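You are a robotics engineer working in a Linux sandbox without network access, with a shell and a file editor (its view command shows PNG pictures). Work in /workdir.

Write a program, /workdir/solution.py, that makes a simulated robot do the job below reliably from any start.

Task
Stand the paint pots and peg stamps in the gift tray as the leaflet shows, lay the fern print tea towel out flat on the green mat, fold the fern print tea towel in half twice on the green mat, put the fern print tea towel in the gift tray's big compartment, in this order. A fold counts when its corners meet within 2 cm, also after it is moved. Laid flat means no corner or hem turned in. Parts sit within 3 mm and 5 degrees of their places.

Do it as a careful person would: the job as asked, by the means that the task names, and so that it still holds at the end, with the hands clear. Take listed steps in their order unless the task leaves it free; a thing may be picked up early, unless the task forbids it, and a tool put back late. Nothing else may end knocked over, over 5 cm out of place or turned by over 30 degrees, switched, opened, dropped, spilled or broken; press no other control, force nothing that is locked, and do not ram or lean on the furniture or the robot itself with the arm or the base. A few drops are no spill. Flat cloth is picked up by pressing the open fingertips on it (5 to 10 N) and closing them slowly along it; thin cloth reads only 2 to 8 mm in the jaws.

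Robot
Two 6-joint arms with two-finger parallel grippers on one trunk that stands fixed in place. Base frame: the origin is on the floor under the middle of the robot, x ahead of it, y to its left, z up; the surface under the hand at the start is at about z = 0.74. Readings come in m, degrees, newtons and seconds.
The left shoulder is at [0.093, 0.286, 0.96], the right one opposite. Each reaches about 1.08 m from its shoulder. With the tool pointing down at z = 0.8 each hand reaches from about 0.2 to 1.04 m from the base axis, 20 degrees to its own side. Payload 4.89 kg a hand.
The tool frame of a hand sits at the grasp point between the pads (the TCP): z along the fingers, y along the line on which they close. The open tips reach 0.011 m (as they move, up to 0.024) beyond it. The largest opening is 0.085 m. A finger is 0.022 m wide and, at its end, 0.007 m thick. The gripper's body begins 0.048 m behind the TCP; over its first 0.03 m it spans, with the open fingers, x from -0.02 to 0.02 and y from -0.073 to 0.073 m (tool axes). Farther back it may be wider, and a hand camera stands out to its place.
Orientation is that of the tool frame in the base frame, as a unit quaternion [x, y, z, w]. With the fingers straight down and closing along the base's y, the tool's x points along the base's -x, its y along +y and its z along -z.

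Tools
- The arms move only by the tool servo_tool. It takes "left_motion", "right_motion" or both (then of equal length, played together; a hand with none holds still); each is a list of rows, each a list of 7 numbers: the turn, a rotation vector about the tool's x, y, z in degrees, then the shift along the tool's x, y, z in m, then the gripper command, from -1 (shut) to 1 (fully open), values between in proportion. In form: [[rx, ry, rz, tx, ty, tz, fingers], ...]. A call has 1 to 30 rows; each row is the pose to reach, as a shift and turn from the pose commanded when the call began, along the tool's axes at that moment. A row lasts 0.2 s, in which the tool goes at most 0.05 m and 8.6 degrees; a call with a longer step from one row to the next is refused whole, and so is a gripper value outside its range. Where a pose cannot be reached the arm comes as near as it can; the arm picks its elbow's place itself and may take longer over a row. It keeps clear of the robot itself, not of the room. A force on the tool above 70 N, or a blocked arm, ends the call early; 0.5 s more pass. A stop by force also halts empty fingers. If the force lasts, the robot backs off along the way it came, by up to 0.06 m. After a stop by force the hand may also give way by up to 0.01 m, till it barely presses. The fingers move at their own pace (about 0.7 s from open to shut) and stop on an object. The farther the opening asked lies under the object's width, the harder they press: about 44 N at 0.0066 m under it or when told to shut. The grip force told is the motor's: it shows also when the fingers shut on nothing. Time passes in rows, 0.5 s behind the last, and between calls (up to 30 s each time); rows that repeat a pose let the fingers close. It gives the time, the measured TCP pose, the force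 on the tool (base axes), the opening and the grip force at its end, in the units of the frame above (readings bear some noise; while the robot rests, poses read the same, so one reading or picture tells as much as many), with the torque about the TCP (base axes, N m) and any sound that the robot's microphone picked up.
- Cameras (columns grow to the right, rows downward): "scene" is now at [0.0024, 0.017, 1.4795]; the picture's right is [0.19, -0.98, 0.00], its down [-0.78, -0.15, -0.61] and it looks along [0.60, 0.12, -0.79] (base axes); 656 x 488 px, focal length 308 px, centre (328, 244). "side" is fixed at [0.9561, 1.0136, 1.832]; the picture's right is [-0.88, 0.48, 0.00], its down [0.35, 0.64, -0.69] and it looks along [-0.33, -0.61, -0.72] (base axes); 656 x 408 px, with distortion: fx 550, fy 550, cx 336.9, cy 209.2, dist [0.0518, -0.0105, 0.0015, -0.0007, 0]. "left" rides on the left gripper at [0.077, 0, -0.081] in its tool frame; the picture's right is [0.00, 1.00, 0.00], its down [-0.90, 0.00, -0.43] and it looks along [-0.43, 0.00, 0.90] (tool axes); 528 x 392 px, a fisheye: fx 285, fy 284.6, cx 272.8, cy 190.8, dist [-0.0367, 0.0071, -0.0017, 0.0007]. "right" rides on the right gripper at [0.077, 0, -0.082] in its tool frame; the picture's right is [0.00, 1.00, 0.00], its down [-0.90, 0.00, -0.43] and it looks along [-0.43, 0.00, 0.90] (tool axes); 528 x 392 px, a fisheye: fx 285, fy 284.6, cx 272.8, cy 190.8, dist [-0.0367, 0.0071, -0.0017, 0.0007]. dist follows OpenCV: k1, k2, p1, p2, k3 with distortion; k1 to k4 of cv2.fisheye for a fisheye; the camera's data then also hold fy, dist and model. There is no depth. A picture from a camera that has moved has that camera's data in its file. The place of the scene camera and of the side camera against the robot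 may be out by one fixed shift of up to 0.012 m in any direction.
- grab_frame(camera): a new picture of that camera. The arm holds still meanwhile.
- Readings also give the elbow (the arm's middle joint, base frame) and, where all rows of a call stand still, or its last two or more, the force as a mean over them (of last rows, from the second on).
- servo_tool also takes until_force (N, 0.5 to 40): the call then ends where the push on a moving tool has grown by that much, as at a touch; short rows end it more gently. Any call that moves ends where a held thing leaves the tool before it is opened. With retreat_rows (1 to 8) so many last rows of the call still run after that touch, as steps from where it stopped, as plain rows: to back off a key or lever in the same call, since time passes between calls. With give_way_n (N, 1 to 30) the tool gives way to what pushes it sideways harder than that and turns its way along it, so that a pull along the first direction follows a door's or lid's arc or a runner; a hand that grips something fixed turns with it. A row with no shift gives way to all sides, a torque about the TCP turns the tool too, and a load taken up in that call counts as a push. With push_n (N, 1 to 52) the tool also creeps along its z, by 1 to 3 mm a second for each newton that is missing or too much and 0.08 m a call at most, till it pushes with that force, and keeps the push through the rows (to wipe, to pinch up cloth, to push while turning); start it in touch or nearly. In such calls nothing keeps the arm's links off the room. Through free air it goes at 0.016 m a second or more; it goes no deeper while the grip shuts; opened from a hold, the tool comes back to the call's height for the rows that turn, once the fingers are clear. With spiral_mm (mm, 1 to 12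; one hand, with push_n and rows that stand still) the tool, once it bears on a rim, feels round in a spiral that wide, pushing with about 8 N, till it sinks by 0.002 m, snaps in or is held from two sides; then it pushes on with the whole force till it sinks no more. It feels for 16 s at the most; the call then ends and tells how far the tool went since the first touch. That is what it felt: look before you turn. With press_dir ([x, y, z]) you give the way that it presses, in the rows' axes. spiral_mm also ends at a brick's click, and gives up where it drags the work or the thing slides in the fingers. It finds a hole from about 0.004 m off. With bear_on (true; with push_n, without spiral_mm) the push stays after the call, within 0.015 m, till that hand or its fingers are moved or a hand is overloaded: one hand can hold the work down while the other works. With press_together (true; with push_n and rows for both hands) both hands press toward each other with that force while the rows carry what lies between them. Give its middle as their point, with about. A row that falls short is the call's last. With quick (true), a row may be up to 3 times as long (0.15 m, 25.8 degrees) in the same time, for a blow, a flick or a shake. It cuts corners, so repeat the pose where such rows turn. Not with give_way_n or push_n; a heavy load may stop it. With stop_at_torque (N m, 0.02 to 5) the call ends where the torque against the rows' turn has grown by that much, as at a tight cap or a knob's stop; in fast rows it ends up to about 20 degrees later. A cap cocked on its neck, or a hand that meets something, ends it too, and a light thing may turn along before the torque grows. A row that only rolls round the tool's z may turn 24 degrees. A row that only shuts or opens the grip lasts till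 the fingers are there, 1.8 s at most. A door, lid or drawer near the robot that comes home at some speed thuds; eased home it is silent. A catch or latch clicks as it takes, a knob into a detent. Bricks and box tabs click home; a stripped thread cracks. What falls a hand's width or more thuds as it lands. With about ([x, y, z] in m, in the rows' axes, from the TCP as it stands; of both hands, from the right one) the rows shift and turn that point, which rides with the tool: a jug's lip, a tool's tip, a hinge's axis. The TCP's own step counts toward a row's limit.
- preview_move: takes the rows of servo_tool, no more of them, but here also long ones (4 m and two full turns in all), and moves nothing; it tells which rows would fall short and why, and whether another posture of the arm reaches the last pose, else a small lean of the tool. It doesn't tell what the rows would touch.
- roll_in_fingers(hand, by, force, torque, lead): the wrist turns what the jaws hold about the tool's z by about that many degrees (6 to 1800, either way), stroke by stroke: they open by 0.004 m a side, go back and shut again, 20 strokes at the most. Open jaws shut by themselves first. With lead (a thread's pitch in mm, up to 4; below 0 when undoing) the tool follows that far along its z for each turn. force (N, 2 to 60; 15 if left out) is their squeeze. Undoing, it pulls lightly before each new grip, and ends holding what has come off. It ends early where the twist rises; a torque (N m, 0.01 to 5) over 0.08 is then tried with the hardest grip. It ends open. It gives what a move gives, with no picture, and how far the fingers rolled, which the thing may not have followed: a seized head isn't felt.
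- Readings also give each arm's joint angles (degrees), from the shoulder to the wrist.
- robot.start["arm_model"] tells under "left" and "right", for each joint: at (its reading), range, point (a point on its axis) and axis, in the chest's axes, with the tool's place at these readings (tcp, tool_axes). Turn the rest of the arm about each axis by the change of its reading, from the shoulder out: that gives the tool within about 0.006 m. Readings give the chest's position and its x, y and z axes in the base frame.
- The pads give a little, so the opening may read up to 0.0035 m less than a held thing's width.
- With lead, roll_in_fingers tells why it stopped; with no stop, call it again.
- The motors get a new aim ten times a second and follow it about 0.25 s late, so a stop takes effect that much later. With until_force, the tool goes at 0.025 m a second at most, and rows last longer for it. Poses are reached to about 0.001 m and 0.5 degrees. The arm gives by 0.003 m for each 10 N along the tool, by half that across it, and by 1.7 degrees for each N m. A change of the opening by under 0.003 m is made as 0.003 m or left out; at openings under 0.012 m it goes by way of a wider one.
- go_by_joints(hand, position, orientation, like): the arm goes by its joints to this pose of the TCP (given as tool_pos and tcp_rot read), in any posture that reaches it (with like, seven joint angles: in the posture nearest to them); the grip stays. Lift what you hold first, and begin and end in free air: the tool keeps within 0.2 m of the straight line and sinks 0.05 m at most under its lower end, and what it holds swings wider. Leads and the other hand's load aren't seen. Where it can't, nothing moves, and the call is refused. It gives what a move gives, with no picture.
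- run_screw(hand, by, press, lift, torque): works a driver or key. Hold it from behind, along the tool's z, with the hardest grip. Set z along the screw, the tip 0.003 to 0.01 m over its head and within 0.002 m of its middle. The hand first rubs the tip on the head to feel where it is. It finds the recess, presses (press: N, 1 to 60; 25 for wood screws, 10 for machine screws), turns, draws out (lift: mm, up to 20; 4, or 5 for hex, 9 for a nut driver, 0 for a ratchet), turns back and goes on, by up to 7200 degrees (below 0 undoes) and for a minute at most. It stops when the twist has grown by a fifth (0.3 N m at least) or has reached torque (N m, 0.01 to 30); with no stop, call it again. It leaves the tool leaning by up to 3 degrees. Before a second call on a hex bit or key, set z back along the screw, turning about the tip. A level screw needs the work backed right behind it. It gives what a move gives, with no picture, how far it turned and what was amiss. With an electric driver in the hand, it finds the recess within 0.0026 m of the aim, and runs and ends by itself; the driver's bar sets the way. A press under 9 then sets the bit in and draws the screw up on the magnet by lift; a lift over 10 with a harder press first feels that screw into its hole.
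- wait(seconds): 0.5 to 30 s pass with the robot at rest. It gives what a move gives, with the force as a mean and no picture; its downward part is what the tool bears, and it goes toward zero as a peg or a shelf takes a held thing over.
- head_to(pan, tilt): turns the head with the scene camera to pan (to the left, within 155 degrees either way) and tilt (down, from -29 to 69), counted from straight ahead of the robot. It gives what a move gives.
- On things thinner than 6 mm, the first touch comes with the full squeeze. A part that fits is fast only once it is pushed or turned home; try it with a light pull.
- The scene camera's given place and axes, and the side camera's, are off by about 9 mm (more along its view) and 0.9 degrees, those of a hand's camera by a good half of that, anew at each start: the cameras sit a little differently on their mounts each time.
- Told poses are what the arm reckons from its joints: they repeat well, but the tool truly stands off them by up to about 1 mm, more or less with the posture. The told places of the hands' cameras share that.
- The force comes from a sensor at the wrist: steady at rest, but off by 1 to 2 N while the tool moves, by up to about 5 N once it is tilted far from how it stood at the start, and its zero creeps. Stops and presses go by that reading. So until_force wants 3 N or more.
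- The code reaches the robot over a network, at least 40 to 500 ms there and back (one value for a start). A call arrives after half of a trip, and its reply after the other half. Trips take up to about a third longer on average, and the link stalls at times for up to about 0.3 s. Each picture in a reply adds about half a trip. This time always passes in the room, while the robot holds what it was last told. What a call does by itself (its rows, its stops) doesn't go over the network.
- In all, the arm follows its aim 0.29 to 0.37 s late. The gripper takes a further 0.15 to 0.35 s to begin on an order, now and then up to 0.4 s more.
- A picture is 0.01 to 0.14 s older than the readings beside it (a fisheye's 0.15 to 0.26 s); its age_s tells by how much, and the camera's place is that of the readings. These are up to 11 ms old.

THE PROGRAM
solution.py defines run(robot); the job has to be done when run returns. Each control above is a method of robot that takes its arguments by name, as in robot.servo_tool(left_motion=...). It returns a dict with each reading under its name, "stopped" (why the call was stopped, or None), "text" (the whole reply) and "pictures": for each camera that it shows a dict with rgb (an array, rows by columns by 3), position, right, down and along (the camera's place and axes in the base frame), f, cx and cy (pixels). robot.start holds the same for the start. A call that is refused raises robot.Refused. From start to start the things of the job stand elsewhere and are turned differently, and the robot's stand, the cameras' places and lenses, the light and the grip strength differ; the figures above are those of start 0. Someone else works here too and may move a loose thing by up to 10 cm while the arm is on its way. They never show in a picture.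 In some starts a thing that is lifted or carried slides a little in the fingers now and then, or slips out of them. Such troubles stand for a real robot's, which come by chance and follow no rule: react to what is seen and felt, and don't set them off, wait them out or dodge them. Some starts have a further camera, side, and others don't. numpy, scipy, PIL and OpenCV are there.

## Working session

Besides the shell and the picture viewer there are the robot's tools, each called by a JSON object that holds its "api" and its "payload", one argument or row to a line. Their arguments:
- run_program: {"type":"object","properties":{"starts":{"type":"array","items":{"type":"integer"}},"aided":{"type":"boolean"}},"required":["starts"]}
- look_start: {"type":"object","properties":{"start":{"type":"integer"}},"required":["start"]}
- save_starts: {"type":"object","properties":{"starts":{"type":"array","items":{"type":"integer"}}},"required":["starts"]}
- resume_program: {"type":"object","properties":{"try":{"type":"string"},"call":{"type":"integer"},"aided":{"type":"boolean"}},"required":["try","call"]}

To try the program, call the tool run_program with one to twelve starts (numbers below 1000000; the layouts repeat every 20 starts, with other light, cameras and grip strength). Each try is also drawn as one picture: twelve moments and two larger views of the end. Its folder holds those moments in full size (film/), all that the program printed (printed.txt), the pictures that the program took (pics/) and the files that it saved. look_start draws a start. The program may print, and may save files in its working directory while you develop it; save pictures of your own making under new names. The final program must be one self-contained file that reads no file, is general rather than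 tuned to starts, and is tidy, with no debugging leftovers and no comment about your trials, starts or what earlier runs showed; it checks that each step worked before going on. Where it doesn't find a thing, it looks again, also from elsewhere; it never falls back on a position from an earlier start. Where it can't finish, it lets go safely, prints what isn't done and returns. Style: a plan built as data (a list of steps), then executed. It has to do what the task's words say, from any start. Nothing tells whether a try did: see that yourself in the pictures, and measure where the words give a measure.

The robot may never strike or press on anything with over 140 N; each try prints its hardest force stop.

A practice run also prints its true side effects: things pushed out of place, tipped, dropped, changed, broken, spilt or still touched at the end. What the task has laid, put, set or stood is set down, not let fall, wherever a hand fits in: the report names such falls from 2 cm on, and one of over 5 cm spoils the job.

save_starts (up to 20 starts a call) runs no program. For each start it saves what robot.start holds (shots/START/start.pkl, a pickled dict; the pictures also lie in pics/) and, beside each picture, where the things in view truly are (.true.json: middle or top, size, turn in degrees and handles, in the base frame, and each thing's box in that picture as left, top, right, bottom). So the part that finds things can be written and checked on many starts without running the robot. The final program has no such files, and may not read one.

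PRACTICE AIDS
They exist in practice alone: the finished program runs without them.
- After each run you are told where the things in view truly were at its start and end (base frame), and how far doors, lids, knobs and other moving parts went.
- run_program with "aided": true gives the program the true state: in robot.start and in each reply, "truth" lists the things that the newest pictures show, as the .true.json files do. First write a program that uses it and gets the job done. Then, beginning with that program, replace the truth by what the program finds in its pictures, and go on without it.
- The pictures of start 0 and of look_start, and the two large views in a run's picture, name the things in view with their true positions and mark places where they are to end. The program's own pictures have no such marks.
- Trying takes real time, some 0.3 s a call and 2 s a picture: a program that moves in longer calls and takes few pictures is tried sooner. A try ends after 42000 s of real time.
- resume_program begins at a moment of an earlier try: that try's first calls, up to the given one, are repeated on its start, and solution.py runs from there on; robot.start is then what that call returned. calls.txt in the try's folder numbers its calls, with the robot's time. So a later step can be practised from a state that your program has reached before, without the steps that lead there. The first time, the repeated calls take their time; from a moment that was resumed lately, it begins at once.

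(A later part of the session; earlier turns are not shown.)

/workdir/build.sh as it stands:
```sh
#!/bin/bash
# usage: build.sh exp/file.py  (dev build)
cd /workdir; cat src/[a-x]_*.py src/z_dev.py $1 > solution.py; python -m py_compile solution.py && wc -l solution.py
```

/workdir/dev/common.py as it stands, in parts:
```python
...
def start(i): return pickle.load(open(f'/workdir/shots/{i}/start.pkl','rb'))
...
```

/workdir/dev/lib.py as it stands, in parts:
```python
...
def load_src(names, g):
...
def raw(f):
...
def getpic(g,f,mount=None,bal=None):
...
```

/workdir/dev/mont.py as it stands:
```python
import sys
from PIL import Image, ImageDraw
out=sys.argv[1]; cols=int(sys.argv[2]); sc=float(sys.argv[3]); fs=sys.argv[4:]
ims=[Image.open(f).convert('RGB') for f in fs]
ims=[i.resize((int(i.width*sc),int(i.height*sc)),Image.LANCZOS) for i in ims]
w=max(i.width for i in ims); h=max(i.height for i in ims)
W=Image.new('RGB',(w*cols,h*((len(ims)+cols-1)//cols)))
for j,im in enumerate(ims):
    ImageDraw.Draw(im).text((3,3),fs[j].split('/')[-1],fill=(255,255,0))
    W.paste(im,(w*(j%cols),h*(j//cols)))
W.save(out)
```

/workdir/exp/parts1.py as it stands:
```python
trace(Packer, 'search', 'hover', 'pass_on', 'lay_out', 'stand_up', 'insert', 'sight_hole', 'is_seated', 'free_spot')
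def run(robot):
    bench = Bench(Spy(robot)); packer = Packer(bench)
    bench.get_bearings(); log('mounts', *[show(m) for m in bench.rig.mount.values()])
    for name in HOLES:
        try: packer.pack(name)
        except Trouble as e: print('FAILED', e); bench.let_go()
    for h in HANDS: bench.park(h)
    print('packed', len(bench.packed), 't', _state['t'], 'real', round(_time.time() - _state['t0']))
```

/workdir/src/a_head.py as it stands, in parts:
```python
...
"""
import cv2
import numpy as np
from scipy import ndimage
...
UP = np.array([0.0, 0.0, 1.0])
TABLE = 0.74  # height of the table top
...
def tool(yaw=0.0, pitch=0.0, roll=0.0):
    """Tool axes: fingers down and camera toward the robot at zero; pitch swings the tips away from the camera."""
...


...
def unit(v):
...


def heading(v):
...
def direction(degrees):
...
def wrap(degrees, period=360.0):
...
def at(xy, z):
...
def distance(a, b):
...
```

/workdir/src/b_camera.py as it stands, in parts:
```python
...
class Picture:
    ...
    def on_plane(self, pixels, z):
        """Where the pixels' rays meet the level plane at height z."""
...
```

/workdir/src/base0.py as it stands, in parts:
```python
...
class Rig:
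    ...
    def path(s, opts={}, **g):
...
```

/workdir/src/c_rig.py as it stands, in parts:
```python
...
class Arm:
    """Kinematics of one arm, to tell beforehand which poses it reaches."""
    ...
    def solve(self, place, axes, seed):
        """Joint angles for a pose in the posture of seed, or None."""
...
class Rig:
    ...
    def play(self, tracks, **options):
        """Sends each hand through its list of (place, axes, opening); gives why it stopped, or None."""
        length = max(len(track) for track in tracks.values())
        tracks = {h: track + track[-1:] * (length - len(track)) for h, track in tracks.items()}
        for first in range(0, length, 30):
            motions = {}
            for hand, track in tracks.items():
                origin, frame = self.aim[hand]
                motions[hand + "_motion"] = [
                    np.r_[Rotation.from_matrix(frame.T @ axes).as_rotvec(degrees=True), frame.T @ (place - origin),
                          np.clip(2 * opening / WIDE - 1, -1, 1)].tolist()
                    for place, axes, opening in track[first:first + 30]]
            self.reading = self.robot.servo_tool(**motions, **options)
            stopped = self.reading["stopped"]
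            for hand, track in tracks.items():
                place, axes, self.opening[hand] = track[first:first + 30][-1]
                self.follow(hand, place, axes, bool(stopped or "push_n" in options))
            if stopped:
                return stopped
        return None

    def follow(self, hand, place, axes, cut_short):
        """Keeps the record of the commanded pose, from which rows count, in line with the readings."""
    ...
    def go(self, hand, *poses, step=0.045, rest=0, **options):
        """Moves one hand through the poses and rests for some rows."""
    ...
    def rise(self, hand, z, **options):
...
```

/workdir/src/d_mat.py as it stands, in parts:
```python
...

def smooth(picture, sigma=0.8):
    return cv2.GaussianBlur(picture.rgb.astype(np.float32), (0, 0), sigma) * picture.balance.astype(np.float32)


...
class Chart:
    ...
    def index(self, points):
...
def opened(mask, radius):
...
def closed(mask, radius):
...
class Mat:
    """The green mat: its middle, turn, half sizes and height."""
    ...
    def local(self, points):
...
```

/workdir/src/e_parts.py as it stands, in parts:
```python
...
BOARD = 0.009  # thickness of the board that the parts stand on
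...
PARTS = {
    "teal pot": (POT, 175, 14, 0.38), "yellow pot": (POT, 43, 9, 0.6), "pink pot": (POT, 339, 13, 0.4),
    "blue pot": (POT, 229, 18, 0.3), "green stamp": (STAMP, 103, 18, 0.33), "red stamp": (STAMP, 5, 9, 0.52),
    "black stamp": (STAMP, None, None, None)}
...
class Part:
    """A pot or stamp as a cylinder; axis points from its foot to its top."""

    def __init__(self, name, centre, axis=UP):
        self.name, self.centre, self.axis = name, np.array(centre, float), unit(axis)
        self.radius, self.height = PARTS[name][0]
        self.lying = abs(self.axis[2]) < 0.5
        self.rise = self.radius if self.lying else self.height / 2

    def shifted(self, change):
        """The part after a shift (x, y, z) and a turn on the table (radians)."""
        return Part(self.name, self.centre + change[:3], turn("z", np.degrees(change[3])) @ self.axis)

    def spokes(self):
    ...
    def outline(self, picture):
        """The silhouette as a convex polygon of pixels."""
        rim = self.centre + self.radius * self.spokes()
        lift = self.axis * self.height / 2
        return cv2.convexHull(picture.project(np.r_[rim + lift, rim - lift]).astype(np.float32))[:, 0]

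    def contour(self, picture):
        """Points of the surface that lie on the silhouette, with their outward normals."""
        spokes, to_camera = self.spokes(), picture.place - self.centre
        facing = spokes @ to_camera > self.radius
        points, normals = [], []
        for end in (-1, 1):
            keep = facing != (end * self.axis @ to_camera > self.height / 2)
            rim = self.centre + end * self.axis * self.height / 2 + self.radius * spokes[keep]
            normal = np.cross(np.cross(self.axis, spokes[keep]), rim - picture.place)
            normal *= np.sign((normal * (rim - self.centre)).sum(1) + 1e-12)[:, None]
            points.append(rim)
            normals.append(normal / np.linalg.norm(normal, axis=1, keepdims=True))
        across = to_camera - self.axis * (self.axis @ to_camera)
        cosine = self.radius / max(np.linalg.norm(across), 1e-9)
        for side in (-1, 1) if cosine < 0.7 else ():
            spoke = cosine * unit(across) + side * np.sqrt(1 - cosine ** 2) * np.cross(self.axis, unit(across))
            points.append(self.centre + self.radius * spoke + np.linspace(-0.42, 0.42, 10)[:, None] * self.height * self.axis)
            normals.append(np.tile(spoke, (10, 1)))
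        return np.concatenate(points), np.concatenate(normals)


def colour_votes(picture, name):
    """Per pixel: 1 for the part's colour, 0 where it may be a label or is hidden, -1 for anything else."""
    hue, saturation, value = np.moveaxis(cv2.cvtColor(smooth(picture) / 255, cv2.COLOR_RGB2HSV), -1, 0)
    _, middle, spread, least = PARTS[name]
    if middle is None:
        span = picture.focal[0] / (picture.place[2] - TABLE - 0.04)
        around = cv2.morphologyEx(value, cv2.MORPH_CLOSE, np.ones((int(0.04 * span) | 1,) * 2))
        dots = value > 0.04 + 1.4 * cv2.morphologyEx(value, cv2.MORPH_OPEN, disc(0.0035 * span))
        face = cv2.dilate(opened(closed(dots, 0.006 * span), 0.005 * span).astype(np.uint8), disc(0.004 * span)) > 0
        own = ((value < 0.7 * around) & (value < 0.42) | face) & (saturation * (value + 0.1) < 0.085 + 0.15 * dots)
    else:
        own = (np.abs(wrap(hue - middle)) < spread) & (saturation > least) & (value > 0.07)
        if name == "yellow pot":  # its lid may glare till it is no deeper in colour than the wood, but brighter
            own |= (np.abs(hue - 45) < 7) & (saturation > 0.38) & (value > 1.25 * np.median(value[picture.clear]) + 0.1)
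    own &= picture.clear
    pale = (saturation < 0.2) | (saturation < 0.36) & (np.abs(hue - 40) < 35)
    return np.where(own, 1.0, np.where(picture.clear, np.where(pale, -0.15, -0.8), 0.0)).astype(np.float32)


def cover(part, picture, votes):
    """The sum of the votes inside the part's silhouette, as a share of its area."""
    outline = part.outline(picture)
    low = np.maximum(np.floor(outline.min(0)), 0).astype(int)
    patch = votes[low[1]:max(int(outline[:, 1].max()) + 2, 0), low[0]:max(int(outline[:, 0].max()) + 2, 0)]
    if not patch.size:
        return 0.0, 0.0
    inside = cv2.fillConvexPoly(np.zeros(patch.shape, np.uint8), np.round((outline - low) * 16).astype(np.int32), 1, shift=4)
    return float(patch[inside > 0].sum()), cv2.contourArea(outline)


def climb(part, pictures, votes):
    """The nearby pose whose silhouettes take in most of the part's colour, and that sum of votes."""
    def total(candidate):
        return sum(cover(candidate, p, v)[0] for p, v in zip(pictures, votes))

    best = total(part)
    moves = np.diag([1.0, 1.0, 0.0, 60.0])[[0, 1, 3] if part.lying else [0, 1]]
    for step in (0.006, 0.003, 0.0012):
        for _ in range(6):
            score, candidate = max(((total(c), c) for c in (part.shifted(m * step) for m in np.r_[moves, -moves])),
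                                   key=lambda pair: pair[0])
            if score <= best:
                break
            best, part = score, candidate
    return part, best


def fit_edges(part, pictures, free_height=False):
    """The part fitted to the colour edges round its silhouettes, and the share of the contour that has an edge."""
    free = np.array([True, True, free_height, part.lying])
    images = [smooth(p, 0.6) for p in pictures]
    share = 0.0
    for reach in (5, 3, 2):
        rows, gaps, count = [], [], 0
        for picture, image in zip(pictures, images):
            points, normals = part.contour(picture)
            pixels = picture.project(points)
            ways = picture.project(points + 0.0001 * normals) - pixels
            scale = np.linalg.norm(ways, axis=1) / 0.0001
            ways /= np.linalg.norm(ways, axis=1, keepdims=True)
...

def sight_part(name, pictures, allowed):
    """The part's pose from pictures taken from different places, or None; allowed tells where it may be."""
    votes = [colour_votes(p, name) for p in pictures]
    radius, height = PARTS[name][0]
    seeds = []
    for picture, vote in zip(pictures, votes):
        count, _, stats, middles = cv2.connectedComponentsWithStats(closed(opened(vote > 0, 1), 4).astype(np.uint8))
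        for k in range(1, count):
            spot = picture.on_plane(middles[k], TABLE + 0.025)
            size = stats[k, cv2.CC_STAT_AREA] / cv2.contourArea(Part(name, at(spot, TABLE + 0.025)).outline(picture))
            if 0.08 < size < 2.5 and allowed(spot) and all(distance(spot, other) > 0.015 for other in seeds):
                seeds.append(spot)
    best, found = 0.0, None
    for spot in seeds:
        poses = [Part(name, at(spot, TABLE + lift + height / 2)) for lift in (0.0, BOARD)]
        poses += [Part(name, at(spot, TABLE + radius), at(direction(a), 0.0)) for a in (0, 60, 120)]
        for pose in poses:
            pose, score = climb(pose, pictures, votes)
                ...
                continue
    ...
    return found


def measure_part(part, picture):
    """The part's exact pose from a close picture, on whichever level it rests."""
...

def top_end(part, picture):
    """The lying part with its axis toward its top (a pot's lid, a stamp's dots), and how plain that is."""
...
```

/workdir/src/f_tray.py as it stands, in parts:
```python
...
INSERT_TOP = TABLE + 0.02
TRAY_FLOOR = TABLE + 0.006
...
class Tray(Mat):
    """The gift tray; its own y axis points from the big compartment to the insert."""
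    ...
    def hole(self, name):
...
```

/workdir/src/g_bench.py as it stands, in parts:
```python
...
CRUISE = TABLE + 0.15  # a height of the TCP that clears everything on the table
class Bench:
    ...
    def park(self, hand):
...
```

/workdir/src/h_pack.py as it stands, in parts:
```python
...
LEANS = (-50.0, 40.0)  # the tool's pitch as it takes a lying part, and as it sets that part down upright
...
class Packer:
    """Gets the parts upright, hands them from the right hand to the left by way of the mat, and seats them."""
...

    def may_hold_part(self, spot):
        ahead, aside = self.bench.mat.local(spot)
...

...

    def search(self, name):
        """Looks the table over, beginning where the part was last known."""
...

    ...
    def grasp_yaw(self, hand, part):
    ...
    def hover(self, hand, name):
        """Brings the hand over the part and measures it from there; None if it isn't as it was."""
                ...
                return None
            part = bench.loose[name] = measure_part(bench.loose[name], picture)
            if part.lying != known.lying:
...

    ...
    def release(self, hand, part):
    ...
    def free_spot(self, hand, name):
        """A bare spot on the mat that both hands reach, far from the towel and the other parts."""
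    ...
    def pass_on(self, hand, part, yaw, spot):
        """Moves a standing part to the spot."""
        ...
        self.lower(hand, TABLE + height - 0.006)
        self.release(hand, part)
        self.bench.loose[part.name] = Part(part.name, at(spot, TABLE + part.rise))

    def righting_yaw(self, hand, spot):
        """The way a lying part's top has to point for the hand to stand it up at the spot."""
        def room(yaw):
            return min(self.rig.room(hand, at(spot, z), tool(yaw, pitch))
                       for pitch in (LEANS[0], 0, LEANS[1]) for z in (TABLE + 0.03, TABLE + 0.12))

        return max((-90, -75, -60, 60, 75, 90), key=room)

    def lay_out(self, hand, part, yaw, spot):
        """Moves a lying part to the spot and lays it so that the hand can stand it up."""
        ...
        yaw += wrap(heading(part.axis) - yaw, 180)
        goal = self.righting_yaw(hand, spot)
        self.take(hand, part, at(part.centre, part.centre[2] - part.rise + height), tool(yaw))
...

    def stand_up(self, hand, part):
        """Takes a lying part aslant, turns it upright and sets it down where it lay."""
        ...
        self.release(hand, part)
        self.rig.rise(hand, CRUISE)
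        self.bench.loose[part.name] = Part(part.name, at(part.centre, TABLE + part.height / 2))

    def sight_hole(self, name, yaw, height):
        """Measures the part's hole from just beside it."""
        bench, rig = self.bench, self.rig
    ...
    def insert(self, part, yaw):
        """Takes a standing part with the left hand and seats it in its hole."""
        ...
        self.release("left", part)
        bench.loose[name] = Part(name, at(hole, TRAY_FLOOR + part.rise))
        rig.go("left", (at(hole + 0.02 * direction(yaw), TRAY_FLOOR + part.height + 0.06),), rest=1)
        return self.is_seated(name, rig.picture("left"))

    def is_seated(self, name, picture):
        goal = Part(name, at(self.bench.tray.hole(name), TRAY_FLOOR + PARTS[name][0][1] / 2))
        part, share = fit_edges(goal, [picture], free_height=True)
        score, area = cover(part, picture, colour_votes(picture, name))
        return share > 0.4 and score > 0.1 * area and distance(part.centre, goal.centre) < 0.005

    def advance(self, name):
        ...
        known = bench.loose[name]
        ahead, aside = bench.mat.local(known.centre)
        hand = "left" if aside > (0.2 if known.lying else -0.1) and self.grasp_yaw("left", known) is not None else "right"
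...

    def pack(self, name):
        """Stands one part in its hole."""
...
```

```bash
cd /workdir; sed -n 103,108p runs/013_start17/calls.txt | cut -c1-400; grep -n 'pic ' runs/013_start1/log.txt | sed -n 25,26p;  grep -A3 'insert (<black' runs/013_start1/log.txt | head -5 | cut -c1-150; grep 'is_seated (' runs/013_start*/log.txt | cut -c1-100; d=runs/013_start1; python dev/mont.py dev/m.png 3 1 $d/p025_right.png $d/p102_left.png $d/p101_left.png $d/p014_left.png runs/013_start17/p036_left.png runs/013_start17/p037_*.png
```

```text
103 168.4 s grab_frame
104 171.0 s servo_tool
105 172.6 s servo_tool
106 174.2 s servo_tool
107 175.3 s servo_tool
108 180.8 s servo_tool
61:[ 149.6 c81]    pic p025_right
63:[ 152.8 c83]    pic p026_right
[ 761.6 c413] insert (<black stamp S [668.  67. 762.] err [ 0.6  0.3 -0.1] tilt 0>, 0)
[ 768.8 c416] sight_hole (black stamp, -30, 0.8516)
[ 770.0 c418]    pic p131_left
[ 770.0 c418]    sight_hole -> [810.9 305.3]
--
runs/013_start1/log.txt:[  68.4 c39] is_seated (teal pot, p015_left)
runs/013_start1/log.txt:[ 147.0 c79] is_seated (yellow pot, p024_left)
runs/013_start1/log.txt:[ 390.7 c241] is_seated (blue pot, p098_left)
runs/013_start1/log.txt:[ 433.1 c262] is_seated (green stamp, p102_left)
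runs/013_start1/log.txt:[ 476.3 c282] is_seated (green stamp, p108_left)
runs/013_start1/log.txt:[ 673.1 c366] is_seated (green stamp, p121_left)
runs/013_start1/log.txt:[ 720.0 c390] is_seated (red stamp, p125_left)
runs/013_start1/log.txt:[ 738.7 c403] is_seated (red stamp, p128_left)
runs/013_start1/log.txt:[ 779.9 c424] is_seated (black stamp, p132_left)
runs/013_start1/log.txt:[ 807.1 c438] is_seated (black stamp, p135_left)
runs/013_start17/log.txt:[ 105.3 c69] is_seated (teal pot, p030_left)
runs/013_start17/log.txt:[ 124.1 c82] is_seated (teal pot, p033_left)
runs/013_start17/log.txt:[ 203.7 c124] is_seated (yellow pot, p041_left)
runs/013_start17/log.txt:[ 303.8 c174] is_seated (pink pot, p050_left)
runs/013_start17/log.txt:[ 345.8 c195] is_seated (blue pot, p054_left)
runs/013_start17/log.txt:[ 401.4 c227] is_seated (green stamp, p061_left)
runs/013_start17/log.txt:[ 526.6 c314] is_seated (red stamp, p098_left)
runs/013_start17/log.txt:[ 575.9 c341] is_seated (black stamp, p105_left)
```

View /workdir/dev/m.png

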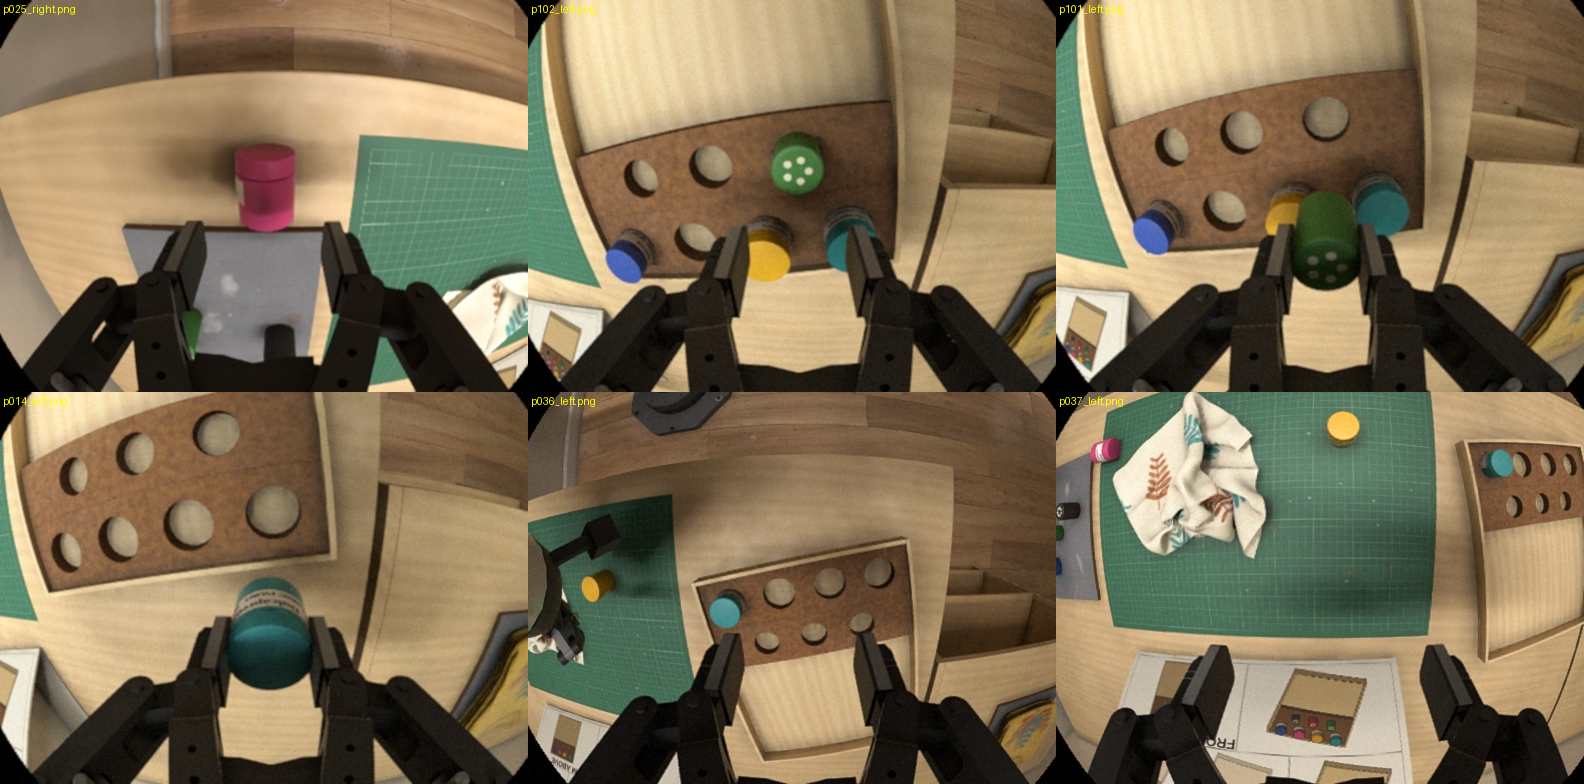

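```bash
cd /workdir; cat > dev/t_one.py <<'E'
from lib import *
load_src(['a_head','b_camera','d_mat','e_parts','f_tray'],globals())
np.set_printoptions(precision=1,suppress=True,linewidth=200)
f,name=sys.argv[1],sys.argv[2]
p=getpic(globals(),f); v=colour_votes(p,name); T=raw(f)['truth']
t=[t for n,t in T.items() if n.split()[0]==name.split()[0] and n.split()[-1]==name.split()[-1]][0]
spot=np.array(t['centre'][:2]); radius,height=PARTS[name][0]
im=p.rgb.copy(); im[v>0]=(255,0,0); im=np.hstack([im,p.rgb])
for pose in [Part(name, at(spot, TABLE + lift + height / 2)) for lift in (0.0, BOARD)]+[Part(name, at(spot, TABLE + radius), at(direction(a), 0.0)) for a in (0, 60, 120)]:
    pose,score=climb(pose,[p],[v]); area=cover(pose,p,p.clear.astype(np.float32))[0]; q,share=fit_edges(pose,[p])
    print(pose.lying,(q.centre-t['centre'])*1000,round(score/area,2),round(share,2))
Image.fromarray(im).save('/workdir/dev/m.png')
E
python dev/t_one.py runs/013_start1/p025_right.png 'pink pot'; python dev/t_one.py runs/013_start1/p132_left.png 'black stamp'
cat > exp/dbg.py <<'E'
def run(robot):
    r = robot.start
    print(r['text'][:600])
    rig_like = robot.servo_tool(left_motion=[[0]*6+[1]]*2, right_motion=[[0,0,0,0,-0.04,0,0.2],[0,0,0,0,-0.08,0,0.2]])
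    print(rig_like['text'][:300])
E
./build.sh exp/dbg.py
```

```text
False [-1.8 -2.2  4.4] 0.6 0.21
False [ 0.2  2.1 13.4] 0.51 0.0
True [12.2 -1.5 -0.3] 0.6 0.38
True [12.2 -1.5 -0.3] 0.6 0.38
True [12.2 -1.6 -0.3] 0.61 0.38
False [ 2.4 -1.  -5.1] 0.21 0.48
False [-1.8  1.   3.9] 0.11 0.61
True [ 10.1  -5.3 -12.4] 0.09 0.33
True [ 12.8  -3.4 -12.4] 0.09 0.35
True [  6.6   2.  -12.4] 0.01 0.3
1156 solution.py
```

{"api": "resume_program", "payload": {
  "try": "013_start17",
  "call": 102
}}

```text
start 17: the program ran to its end; ended at 170 s after 1 calls; force stops 0; side effects: none; picture: runs/014_start17/film.png
truly, at the start (base frame, m): gift tray middle [0.775, 0.519, 0.754], turned 101.0 degrees; teal fabric paint pot middle [0.765, -0.25, 0.771], turned -90.0 degrees; yellow fabric paint pot middle [0.563, -0.394, 0.758], turned -59.0 degrees; pink fabric paint pot middle [0.617, -0.161, 0.758], turned -4.0 degrees; blue fabric paint pot middle [0.799, -0.335, 0.771], turned -15.0 degrees; green peg stamp middle [0.736, -0.312, 0.771], turned -105.0 degrees; red peg stamp middle [0.7, -0.365, 0.771], turned 138.0 degrees; black peg stamp middle [0.703, -0.25, 0.771], turned 170.0 degrees; fern print tea towel middle [0.703, 0.005, 0.756], its own corners [[0.804, 0.092, 0.741], [0.76, -0.022, 0.741], [0.616, -0.08, 0.741], [0.645, 0.094, 0.753]], 31% lying open; green mat top [0.725, 0.07, 0.74], turned -90.0 degrees; gift tray's big compartment top [0.834, 0.531, 0.745], turned 101.0 degrees; small parts board middle [0.735, -0.29, 0.744], turned -90.0 degrees
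truly, at the end (base frame, m): gift tray middle [0.775, 0.519, 0.754], turned 102.0 degrees; teal fabric paint pot middle [0.672, 0.406, 0.767], turned -90.0 degrees; yellow fabric paint pot middle [0.647, 0.206, 0.762], turned 38.0 degrees; pink fabric paint pot middle [0.617, -0.161, 0.758], turned -4.0 degrees; blue fabric paint pot middle [0.799, -0.335, 0.771], turned -15.0 degrees; green peg stamp middle [0.736, -0.312, 0.771], turned -105.0 degrees; red peg stamp middle [0.7, -0.365, 0.771], turned 138.0 degrees; black peg stamp middle [0.703, -0.25, 0.771], turned 170.0 degrees; fern print tea towel middle [0.703, 0.005, 0.756], its own corners [[0.804, 0.092, 0.741], [0.76, -0.022, 0.741], [0.616, -0.08, 0.741], [0.645, 0.094, 0.753]], 31% lying open; green mat top [0.725, 0.07, 0.74], turned -90.0 degrees; gift tray's big compartment top [0.834, 0.531, 0.745], turned 102.0 degrees
t: 168.2
left_tool_pos: [0.626, 0.489, 0.9807]
left_tcp_rot: [0.0, 0.996, 0.003, -0.086]
left_wrist_force: [-0.2, -0.5, -0.4]
left_wrist_torque: [0.07, -0.02, -0.02]
left_grip_width: 0.0515
left_finger_force: 0.1
left_joint angles: [-19.0, 17.5, 0.0, 91.8, 100.1, 93.5, -18.8]
left_elbow: [0.183, 0.4548, 1.365]
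right_tool_pos: [0.6343, 0.2183, 0.8608]
right_tcp_rot: [0.473, 0.813, -0.164, 0.297]
right_wrist_force: [0.4, 1.9, -0.3]
right_wrist_torque: [-0.23, 0.02, -0.13]
right_grip_width: 0.0515
right_finger_force: 0.0
right_joint angles: [48.9, 81.4, 0.0, 1.5, 68.5, 127.4, 114.1]
right_elbow: 
t: 169.6
left_tool_pos: [0.6261, 0.489, 0.9808]
left_tcp_rot: [0.0, 0.996, 0.003, -0.086]
left_wrist_force: [-0.1, -0.1, -0.7]
left_wrist_torque: [0.0, 0.01, -0.03]
left_grip_width: 0.085
left_finger_force: 0.0
left_joint angles: [-19.0, 17.6, 0.0, 91.8, 100.1, 93.4, -18.8]
left_elbow: [0.183, 0.454
```

```bash
cd /workdir; cp dev/m.png dev/m2.png; python dev/t_one.py runs/013_start1/p025_right.png 'pink pot' >/dev/null; python dev/mont.py dev/m.png 1 1 dev/m.png dev/m2.png; python - <<'E'
import sys; sys.path.insert(0,'/workdir/dev')
from lib import *
from common import start
load_src(['a_head','b_camera','c_rig'],globals())
S=start(0); arm=Arm(S['arm_model']['left'],S['chest position'])
room=lambda p,a: arm.room(arm.solve(np.array(p,float),a,arm.zero))
for spot in ([0.5,0.04],[0.5,0.2],[0.7,0.04],[0.7,0.2],[0.75,0.0]):
    print(spot,[(y,round(min(room(at(spot,z),tool(y,p)) for p in (-50,0,40) for z in (0.77,0.86)))) for y in range(-90,91,15)])
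E
```

```text
[0.5, 0.04] [(-90, 36), (-75, 35), (-60, 32), (-45, 31), (-30, 32), (-15, 34), (0, 38), (15, 43), (30, 37), (45, 35), (60, 29), (75, 26), (90, 26)]
[0.5, 0.2] [(-90, 31), (-75, 24), (-60, 20), (-45, 17), (-30, 16), (-15, 18), (0, 20), (15, 24), (30, 29), (45, 35), (60, 35), (75, 32), (90, 27)]
[0.7, 0.04] [(-90, 28), (-75, 4), (-60, -90), (-45, -90), (-30, -90), (-15, -90), (0, -90), (15, -3), (30, 25), (45, 36), (60, 30), (75, 26), (90, 25)]
[0.7, 0.2] [(-90, 30), (-75, 36), (-60, 35), (-45, 24), (-30, 15), (-15, 13), (0, 17), (15, 27), (30, 38), (45, 40), (60, 36), (75, 30), (90, 26)]
[0.75, 0.0] [(-90, -90), (-75, -90), (-60, -90), (-45, -90), (-30, -90), (-15, -90), (0, -90), (15, -90), (30, -90), (45, 20), (60, 29), (75, 25), (90, 7)]
```

View /workdir/dev/m.png

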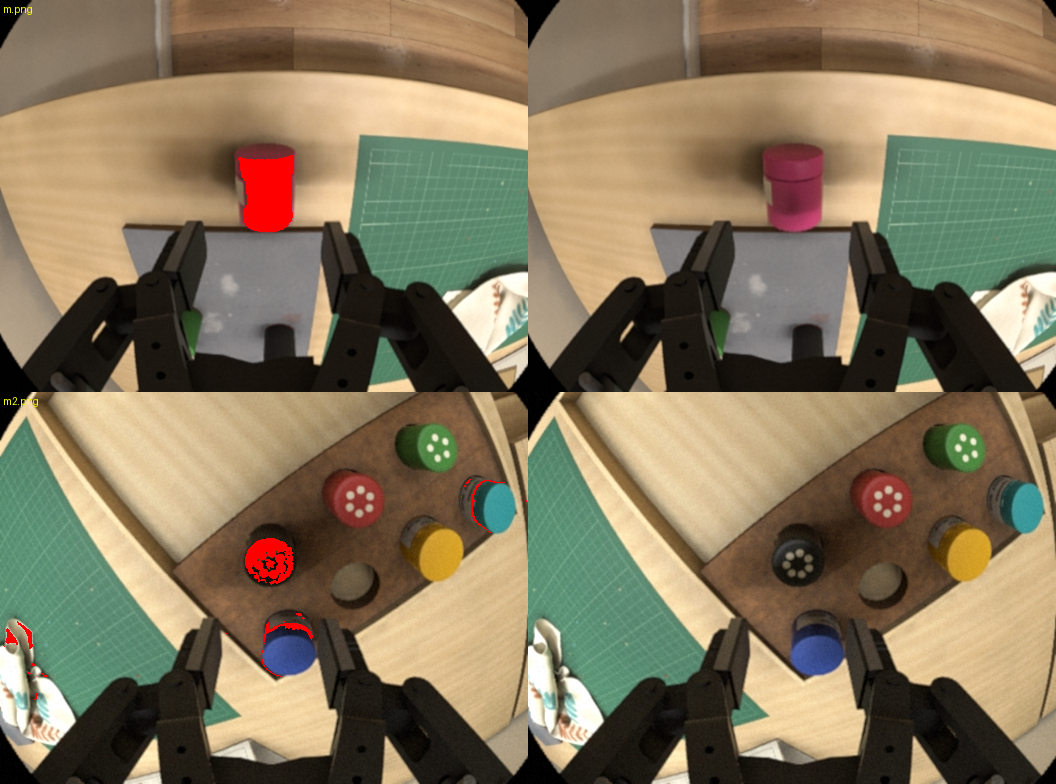

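```bash
cd /workdir; python - <<'E'
p='/workdir/src/e_parts.py'; s=open(p).read()
s=s.replace('''    """A pot or stamp as a cylinder; axis points from its foot to its top."""

    def __init__(self, name, centre, axis=UP):
        self.name, self.centre, self.axis = name, np.array(centre, float), unit(axis)
''','''    """A pot or stamp as a cylinder; axis points from its foot to its top, and sunk is how much a hole hides."""

    def __init__(self, name, centre, axis=UP, sunk=0.0):
        self.name, self.centre, self.axis, self.sunk = name, np.array(centre, float), unit(axis), sunk
''')
s=s.replace('''np.degrees(change[3])) @ self.axis)''','''np.degrees(change[3])) @ self.axis, self.sunk)''')
s=s.replace('''np.r_[rim + lift, rim - lift])''','''np.r_[rim + lift, rim - lift + self.sunk * self.axis])''')
s=s.replace('''        for end in (-1, 1):
            keep''','''        for end in (1,) if self.sunk else (-1, 1):
            keep''')
s=s.replace('''            points.append(self.centre + self.radius * spoke + np.linspace(-0.42, 0.42, 10)[:, None] * self.height * self.axis)''','''            steps = np.linspace(1.3 * self.sunk - 0.42 * self.height, 0.42 * self.height, 10)
            points.append(self.centre + self.radius * spoke + steps[:, None] * self.axis)''')
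a=s.index("    else:\n        own = (np.abs(wrap(hue"); b=s.index("def cover(")
s=s[:a]+'''        akin = value < np.minimum(0.25, 0.8 * around)
    else:
        own = (np.abs(wrap(hue - middle)) < spread) & (saturation > least) & (value > 0.07)
        akin = (np.abs(wrap(hue - middle)) < spread + 16) & (saturation > 0.7 * least) & (np.abs(hue - 35) > 17)
        if name == "yellow pot":  # its lid may glare till it is no deeper in colour than the wood, but brighter
            own |= (np.abs(hue - 45) < 7) & (saturation > 0.38) & (value > 1.25 * np.median(value[picture.clear]) + 0.1)
            akin = (np.abs(hue - 38) < 10) & (saturation > least)
    pale = (saturation < 0.2) | (saturation < 0.36) & (np.abs(hue - 40) < 35)
    return np.select([~picture.clear, own, akin, pale], [0.0, 1.0, 0.25, -0.2], -0.7).astype(np.float32)


'''+s[b:]
s=s.replace('"""Per pixel: 1 for the part\'s colour, 0 where it may be a label or is hidden, -1 for anything else."""','"""Per pixel: 1 for the part\'s colour, about 0 for a like colour, a label or what is hidden, less for the rest."""')
a=s.index("def sight_part("); b=s.index("def top_end(")
s=s[:a]+'''def sight_part(name, pictures, levels, known=None):
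    """The part's pose from the pictures, or None; levels(spot) lists the (height, sunk) it may rest at there."""
    votes = [colour_votes(p, name) for p in pictures]
    radius, height = PARTS[name][0]
    seeds = []
    for picture, vote in zip(pictures, votes):
        count, _, stats, middles = cv2.connectedComponentsWithStats(closed(opened(vote > 0.5, 1), 4).astype(np.uint8))
        for k in range(1, count):
            spot = picture.on_plane(middles[k], TABLE + 0.03)
            size = stats[k, cv2.CC_STAT_AREA] / cv2.contourArea(Part(name, at(spot, TABLE + 0.025)).outline(picture))
            if 0.08 < size < 2.5 and levels(spot) and all(distance(spot, other) > 0.015 for other in seeds):
                seeds.append(spot)
    poses = []
    for spot in seeds:
        poses += [Part(name, at(spot, z + height / 2), UP, sunk) for z, sunk in levels(spot)]
        poses += [Part(name, at(spot, levels(spot)[0][0] + radius), at(direction(a), 0.0)) for a in (0, 60, 120)]
    poses = [climb(pose, pictures, votes) for pose in poses]
    poses += [pose.shifted(np.r_[way * pose.axis, 0]) for pose in poses if pose.lying for way in (-0.005, 0.005)]
    clear = [p.clear.astype(np.float32) for p in pictures]

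    def filled(pose):
        seen = [cover(pose, p, c) for p, c in zip(pictures, clear)]
        if max(area / whole for area, whole in seen) < 0.7:
            return 0.0
        return sum(cover(pose, p, v)[0] for p, v in zip(pictures, votes)) / sum(area for area, _ in seen)

    best, found = 0.0, None
    for pose in poses + [known] * (known is not None):
        if filled(pose) > 0.1:
            pose, share = fit_edges(pose, pictures)
            merit = share + 0.5 * filled(pose)
            if share > 0.45 and filled(pose) > 0.15 and merit > best and levels(pose.centre[:2]):
                best, found = merit, pose
    return found


'''+s[b:]
s=s.replace('''        return 0.0, 0.0
    inside''','''        return 0.0, 1.0
    inside''').replace('"""The sum of the votes inside the part\'s silhouette, as a share of its area."""','"""The sum of the votes inside the part\'s silhouette, and the silhouette\'s area."""')
s=s.replace('''"""The nearby pose whose silhouettes take in most of the part's colour, and that sum of votes."""''','''"""The nearby pose whose silhouettes take in most of the part's colour."""''').replace("    return part, best\n","    return part\n")
s=s.replace("    images = [smooth(p, 0.6) for p in pictures]\n","    images = [smooth(p, 0.6) for p in pictures]\n")
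open(p,'w').write(s)

p='/workdir/src/d_mat.py'; s=open(p).read()
s=s.replace("def smooth(picture, sigma=0.8):","@functools.lru_cache(maxsize=8)\ndef blurred(picture, sigma):\n    return cv2.GaussianBlur(picture.rgb.astype(np.float32), (0, 0), sigma)\n\n\ndef smooth(picture, sigma=0.8):")
s=s.replace("    return cv2.GaussianBlur(picture.rgb.astype(np.float32), (0, 0), sigma) * picture.balance","    return blurred(picture, sigma) * picture.balance")
open(p,'w').write(s)
p='/workdir/src/a_head.py'; s=open(p).read()
s=s.replace("import cv2\n","import functools\n\nimport cv2\n")
open(p,'w').write(s)

p='/workdir/src/c_rig.py'; s=open(p).read()
s=s.replace('''                self.follow(hand, place, axes, bool(stopped or "push_n" in options))
''','''                if not stopped and "push_n" not in options and distance(self.pose(hand)[0], place) > 0.012:
                    stopped = "fell short"
            for hand, track in tracks.items():
                self.follow(hand, *track[first:first + 30][-1][:2], bool(stopped or "push_n" in options))
''')
open(p,'w').write(s)

p='/workdir/src/h_pack.py'; s=open(p).read()
a=s.index("    def may_hold_part("); b=s.index("    def search(")
s=s[:a]+'''    def levels(self, spot):
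        """The (height, depth in a hole) that a part may rest at, at a spot; none off the table."""
        mat, tray = self.bench.mat, self.bench.tray
        ahead, aside = mat.local(spot)
        if not -0.23 < ahead < 0.26 or abs(aside) > 0.7:
            return []
        if (np.abs(tray.local(spot)) < tray.half).all():
            on_insert = tray.local(spot)[1] > 0.03
            return [(INSERT_TOP, 0.0), (TRAY_FLOOR, INSERT_TOP - TRAY_FLOOR)] if on_insert else [(TRAY_FLOOR, 0.0)]
        return [(TABLE, 0.0)] + [(TABLE + BOARD, 0.0)] * int(aside < 0.01 - mat.half[1])

    def notice(self, pictures):
        """Notes the loose parts that the pictures show, and gives their names."""
        bench, seen = self.bench, []
        for name in PARTS:
            if name not in bench.packed:
                taken = [bench.loose[n].centre[:2] for n in seen] + [bench.tray.hole(n) for n in bench.packed]
                part = sight_part(name, pictures, lambda spot: self.levels(spot) * all(distance(spot, t) > 0.024 for t in taken),
                                  bench.loose.get(name))
                if part is not None:
                    bench.loose[name] = part
                    seen.append(name)
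        return seen

'''+s[b:]
s=s.replace("part = bench.loose[name] = measure_part(bench.loose[name], picture)","part = bench.loose[name]")
s=s.replace('''    def righting_yaw(self, hand, spot):
        """The way a lying part's top has to point for the hand to stand it up at the spot."""
        def room(yaw):
            return min(self.rig.room(hand, at(spot, z), tool(yaw, pitch))
                       for pitch in (LEANS[0], 0, LEANS[1]) for z in (TABLE + 0.03, TABLE + 0.12))

        return max((-90, -75, -60, 60, 75, 90), key=room)
''','''    def righting_yaw(self, spot):
        """The way a lying part's top has to point for the left hand to stand it up at the spot."""
        def merit(yaw):
            poses = [(at(spot, z), tool(yaw, pitch)) for pitch in LEANS for z in (TABLE + 0.03, TABLE + 0.1)]
            return min([22] + [self.rig.room("left", place - 0.06 * axes[:, 2], axes) for place, axes in poses]) - 0.1 * yaw

        return max((0, 15, 30, 45, 60), key=merit)
''')
s=s.replace("goal = self.righting_yaw(hand, spot)","goal = self.righting_yaw(spot)")
s=s.replace('''        self.release(hand, part)
        self.rig.rise(hand, CRUISE)
''','''        self.release(hand, part)
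        self.rig.go(hand, (at(self.rig.aim[hand][0], TABLE + 0.11),))
''')
s=s.replace('''        bench.loose[name] = Part(name, at(hole, TRAY_FLOOR + part.rise))
        rig.go("left", (at(hole + 0.02 * direction(yaw), TRAY_FLOOR + part.height + 0.06),), rest=1)
        return self.is_seated(name, rig.picture("left"))

    def is_seated(self, name, picture):
        goal = Part(name, at(self.bench.tray.hole(name), TRAY_FLOOR + PARTS[name][0][1] / 2))
        part, share = fit_edges(goal, [picture], free_height=True)
        score, area = cover(part, picture, colour_votes(picture, name))
        return share > 0.4 and score > 0.1 * area and distance(part.centre, goal.centre) < 0.005
''','''        bench.loose[name] = self.seated(name)
        rig.go("left", (at(hole + 0.015 * direction(yaw), TRAY_FLOOR + part.height + 0.06),), rest=1)
        return self.is_seated(name, rig.picture("left"))

    def seated(self, name):
        return Part(name, at(self.bench.tray.hole(name), TRAY_FLOOR + PARTS[name][0][1] / 2), UP, INSERT_TOP - TRAY_FLOOR)

    def is_seated(self, name, picture):
        part, share = fit_edges(self.seated(name), [picture])
        score, area = cover(part, picture, colour_votes(picture, name))
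        return share > 0.45 and score > 0.1 * area and distance(part.centre, self.seated(name).centre) < 0.003
''')
a=s.index("        ahead, aside = bench.mat.local(known.centre)"); b=s.index("    def pack(")
s=s[:a]+'''        hand = "left" if bench.mat.local(known.centre)[1] > -0.1 and self.grasp_yaw("left", known) is not None else "right"
        if bench.relay is None:
            bench.relay = self.free_spot(hand, name)
        sight = self.hover(hand, name)
        if sight is None:
            return False
        part, picture, yaw = sight
        if part.sunk and distance(part.centre[:2], bench.tray.hole(name)) < 0.004:
            return True
        if part.lying:
            part = top_end(part, picture)[0]
            askew = abs(wrap(heading(part.axis) - self.righting_yaw(bench.relay)))
            if hand == "left" and distance(part.centre[:2], bench.relay) < 0.03 and askew < 15:
                self.stand_up(hand, part)
            else:
                self.lay_out(hand, part, yaw, bench.relay)
        elif hand == "right":
            self.pass_on(hand, part, yaw, bench.relay)
        else:
            return self.insert(part, yaw)
        return False

'''+s[b:]
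open(p,'w').write(s)
p='/workdir/src/g_bench.py'; s=open(p).read()
s=s.replace('''            rig.rise(hand, CRUISE)


''','''            rig.rise(hand, CRUISE)
            self.park(hand)


''')
open(p,'w').write(s)
E
cat > dev/t_all.py <<'E'
# re-run the part finder on every close picture of the given runs and compare with the truth
from lib import *
load_src(['a_head','b_camera','c_rig','d_mat','e_parts','f_tray','g_bench','h_pack'],globals())
np.set_printoptions(precision=1,suppress=True,linewidth=200)
import types,re
n=bad=0; errs=[]; t0=time.time()
for d in sys.argv[1:]:
  for f in sorted(glob.glob(d+'/p*.png')):
    j=raw(f); T=j['truth']
    if 'green mat' not in T or j['tcp'][2]>0.87 or j['width']<0.04: continue
    p=getpic(globals(),f); tr=T['gift tray']; c=np.array(tr['centre'][:2])
    pk=Packer(types.SimpleNamespace(rig=None,mat=Mat(T['green mat']['top'][:2],0,[.19,.26],0.74),tray=Tray(c,tr['yaw'])))
    name,t=min(((k.split()[0]+' '+k.split()[-1],t) for k,t in T.items() if 'pot' in k or 'stamp' in k),key=lambda kt:distance(kt[1]['centre'][:2],j['tcp'][:2]))
    if distance(t['centre'][:2],j['tcp'][:2])>0.03: continue
    a=sight_part(name,[p],pk.levels); n+=1
    if a is None or distance(a.centre,t['centre'])>0.003 or a.lying!=(t['tilt']>45): bad+=1; print(f,name,t['tilt'],None if a is None else (a.lying,a.sunk,(a.centre-t['centre'])*1000))
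    elif a.lying and 'pot' in name: errs.append(top_end(a,p)[1])
print(n,bad,round((time.time()-t0)/n,2),np.round(errs,2).tolist())
E
python dev/t_all.py runs/013_start1 runs/013_start17
```

```text
runs/013_start1/p108_left.png green stamp 43 (np.False_, 0.014000000000000012, array([-4.7, -1.5, -3.1]))
runs/013_start1/p109_left.png green stamp 43 None
runs/013_start1/p110_left.png green stamp 43 (np.False_, 0.014000000000000012, array([-5.7, -1.1, -3.1]))
runs/013_start17/p102_right.png black stamp 0 None
99 4 0.13 [0.1599999964237213, 0.20000000298023224, 0.14000000059604645, 0.20999999344348907, 0.17000000178813934, 0.17000000178813934, 0.20000000298023224, 0.10999999940395355, 0.17000000178813934, 0.15000000596046448, 0.15000000596046448, 0.1599999964237213, 0.18000000715255737, 0.11999999731779099, 0.14000000059604645, 0.17000000178813934, 0.23999999463558197, 0.3700000047683716, 0.30000001192092896, 0.3499999940395355, 0.36000001430511475]
```

```bash
cd /workdir; python - <<'E'
p='/workdir/dev/t_one.py'; s=open(p).read()
s=s.replace("pose,score=climb(pose,[p],[v]);","pose=climb(pose,[p],[v]); score=cover(pose,p,v)[0];").replace("im[v>0]=(255,0,0)","im[v>0]=(0,0,255); im[v>0.5]=(255,0,0)")
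open(p,'w').write(s)
p='/workdir/src/h_pack.py'; s=open(p).read()
s=s.replace('''        elif hand == "right":
            self.pass_on''','''        elif hand == "right" or (np.abs(bench.tray.local(part.centre)) < bench.tray.half).all():
            self.pass_on''')
open(p,'w').write(s)
E
python dev/t_one.py runs/013_start17/p102_right.png 'black stamp'; ./build.sh exp/parts1.py
```

```text
False [-1.3 -0.2 -9.1] 0.96 0.48
False [-0.1  0.2 -0.1] 0.96 0.8
True [  7.7  -2.5 -16.4] 0.95 0.36
True [ -2.3 -10.2 -16.4] 0.99 0.33
True [ -1.2  -8.9 -16.4] 0.99 0.3
1185 solution.py
```

View /workdir/dev/m.png

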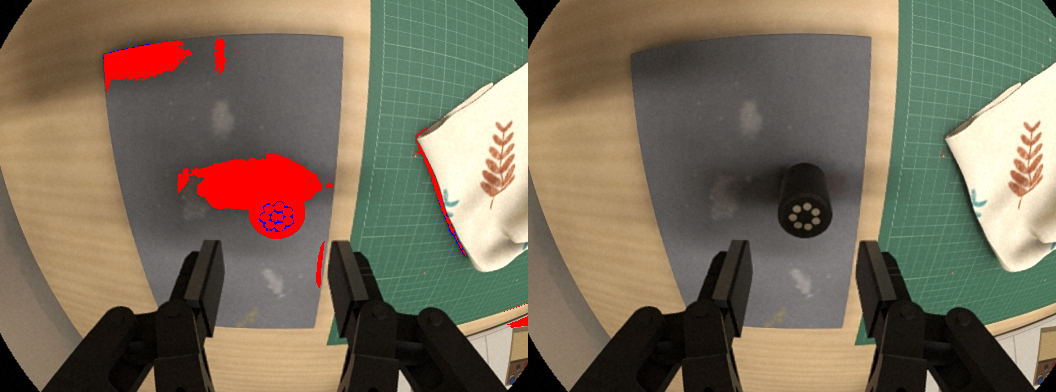

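```bash
cd /workdir; python - <<'E'
p='/workdir/src/e_parts.py'; s=open(p).read()
s=s.replace('''        own = ((value < 0.7 * around) & (value < 0.42) | face) & (saturation * (value + 0.1) < 0.085 + 0.15 * dots)
        akin = value < np.minimum(0.25, 0.8 * around)
''','''        grey = saturation * (value + 0.1) < 0.085 + 0.15 * closed(dots, 0.003 * span)
        own, dark = face & grey, grey & (value < np.minimum(0.42, 0.7 * around))
        akin = value < np.minimum(0.25, 0.8 * around)
''')
s=s.replace('''    else:
        own = (np.abs(wrap(hue''','''    else:
        dark = np.zeros_like(picture.clear)
        own = (np.abs(wrap(hue''')
s=s.replace("np.select([~picture.clear, own, akin, pale], [0.0, 1.0, 0.25, -0.2], -0.7)","np.select([~picture.clear, own, dark, akin, pale], [0.0, 1.0, 0.6, 0.25, -0.2], -0.7)")
s=s.replace('''    for picture, vote in zip(pictures, votes):
        count, _, stats, middles = cv2.connectedComponentsWithStats(closed(opened(vote > 0.5, 1), 4).astype(np.uint8))''','''    for picture, mask in [(p, vote > level) for level in (0.9, 0.5) for p, vote in zip(pictures, votes)]:
        count, _, stats, middles = cv2.connectedComponentsWithStats(closed(opened(mask, 1), 4).astype(np.uint8))''')
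open(p,'w').write(s)
E
python dev/t_all.py runs/013_start1 runs/013_start17 | cut -c1-150; ./build.sh exp/parts1.py
```

```text
runs/013_start1/p108_left.png green stamp 43 (np.False_, 0.014000000000000012, array([-4.7, -1.5, -3.1]))
runs/013_start1/p109_left.png green stamp 43 None
runs/013_start1/p110_left.png green stamp 43 (np.False_, 0.014000000000000012, array([-5.7, -1.1, -3.1]))
99 3 0.12 [0.1599999964237213, 0.20000000298023224, 0.14000000059604645, 0.20999999344348907, 0.17000000178813934, 0.17000000178813934, 0.200000002980
1187 solution.py
```

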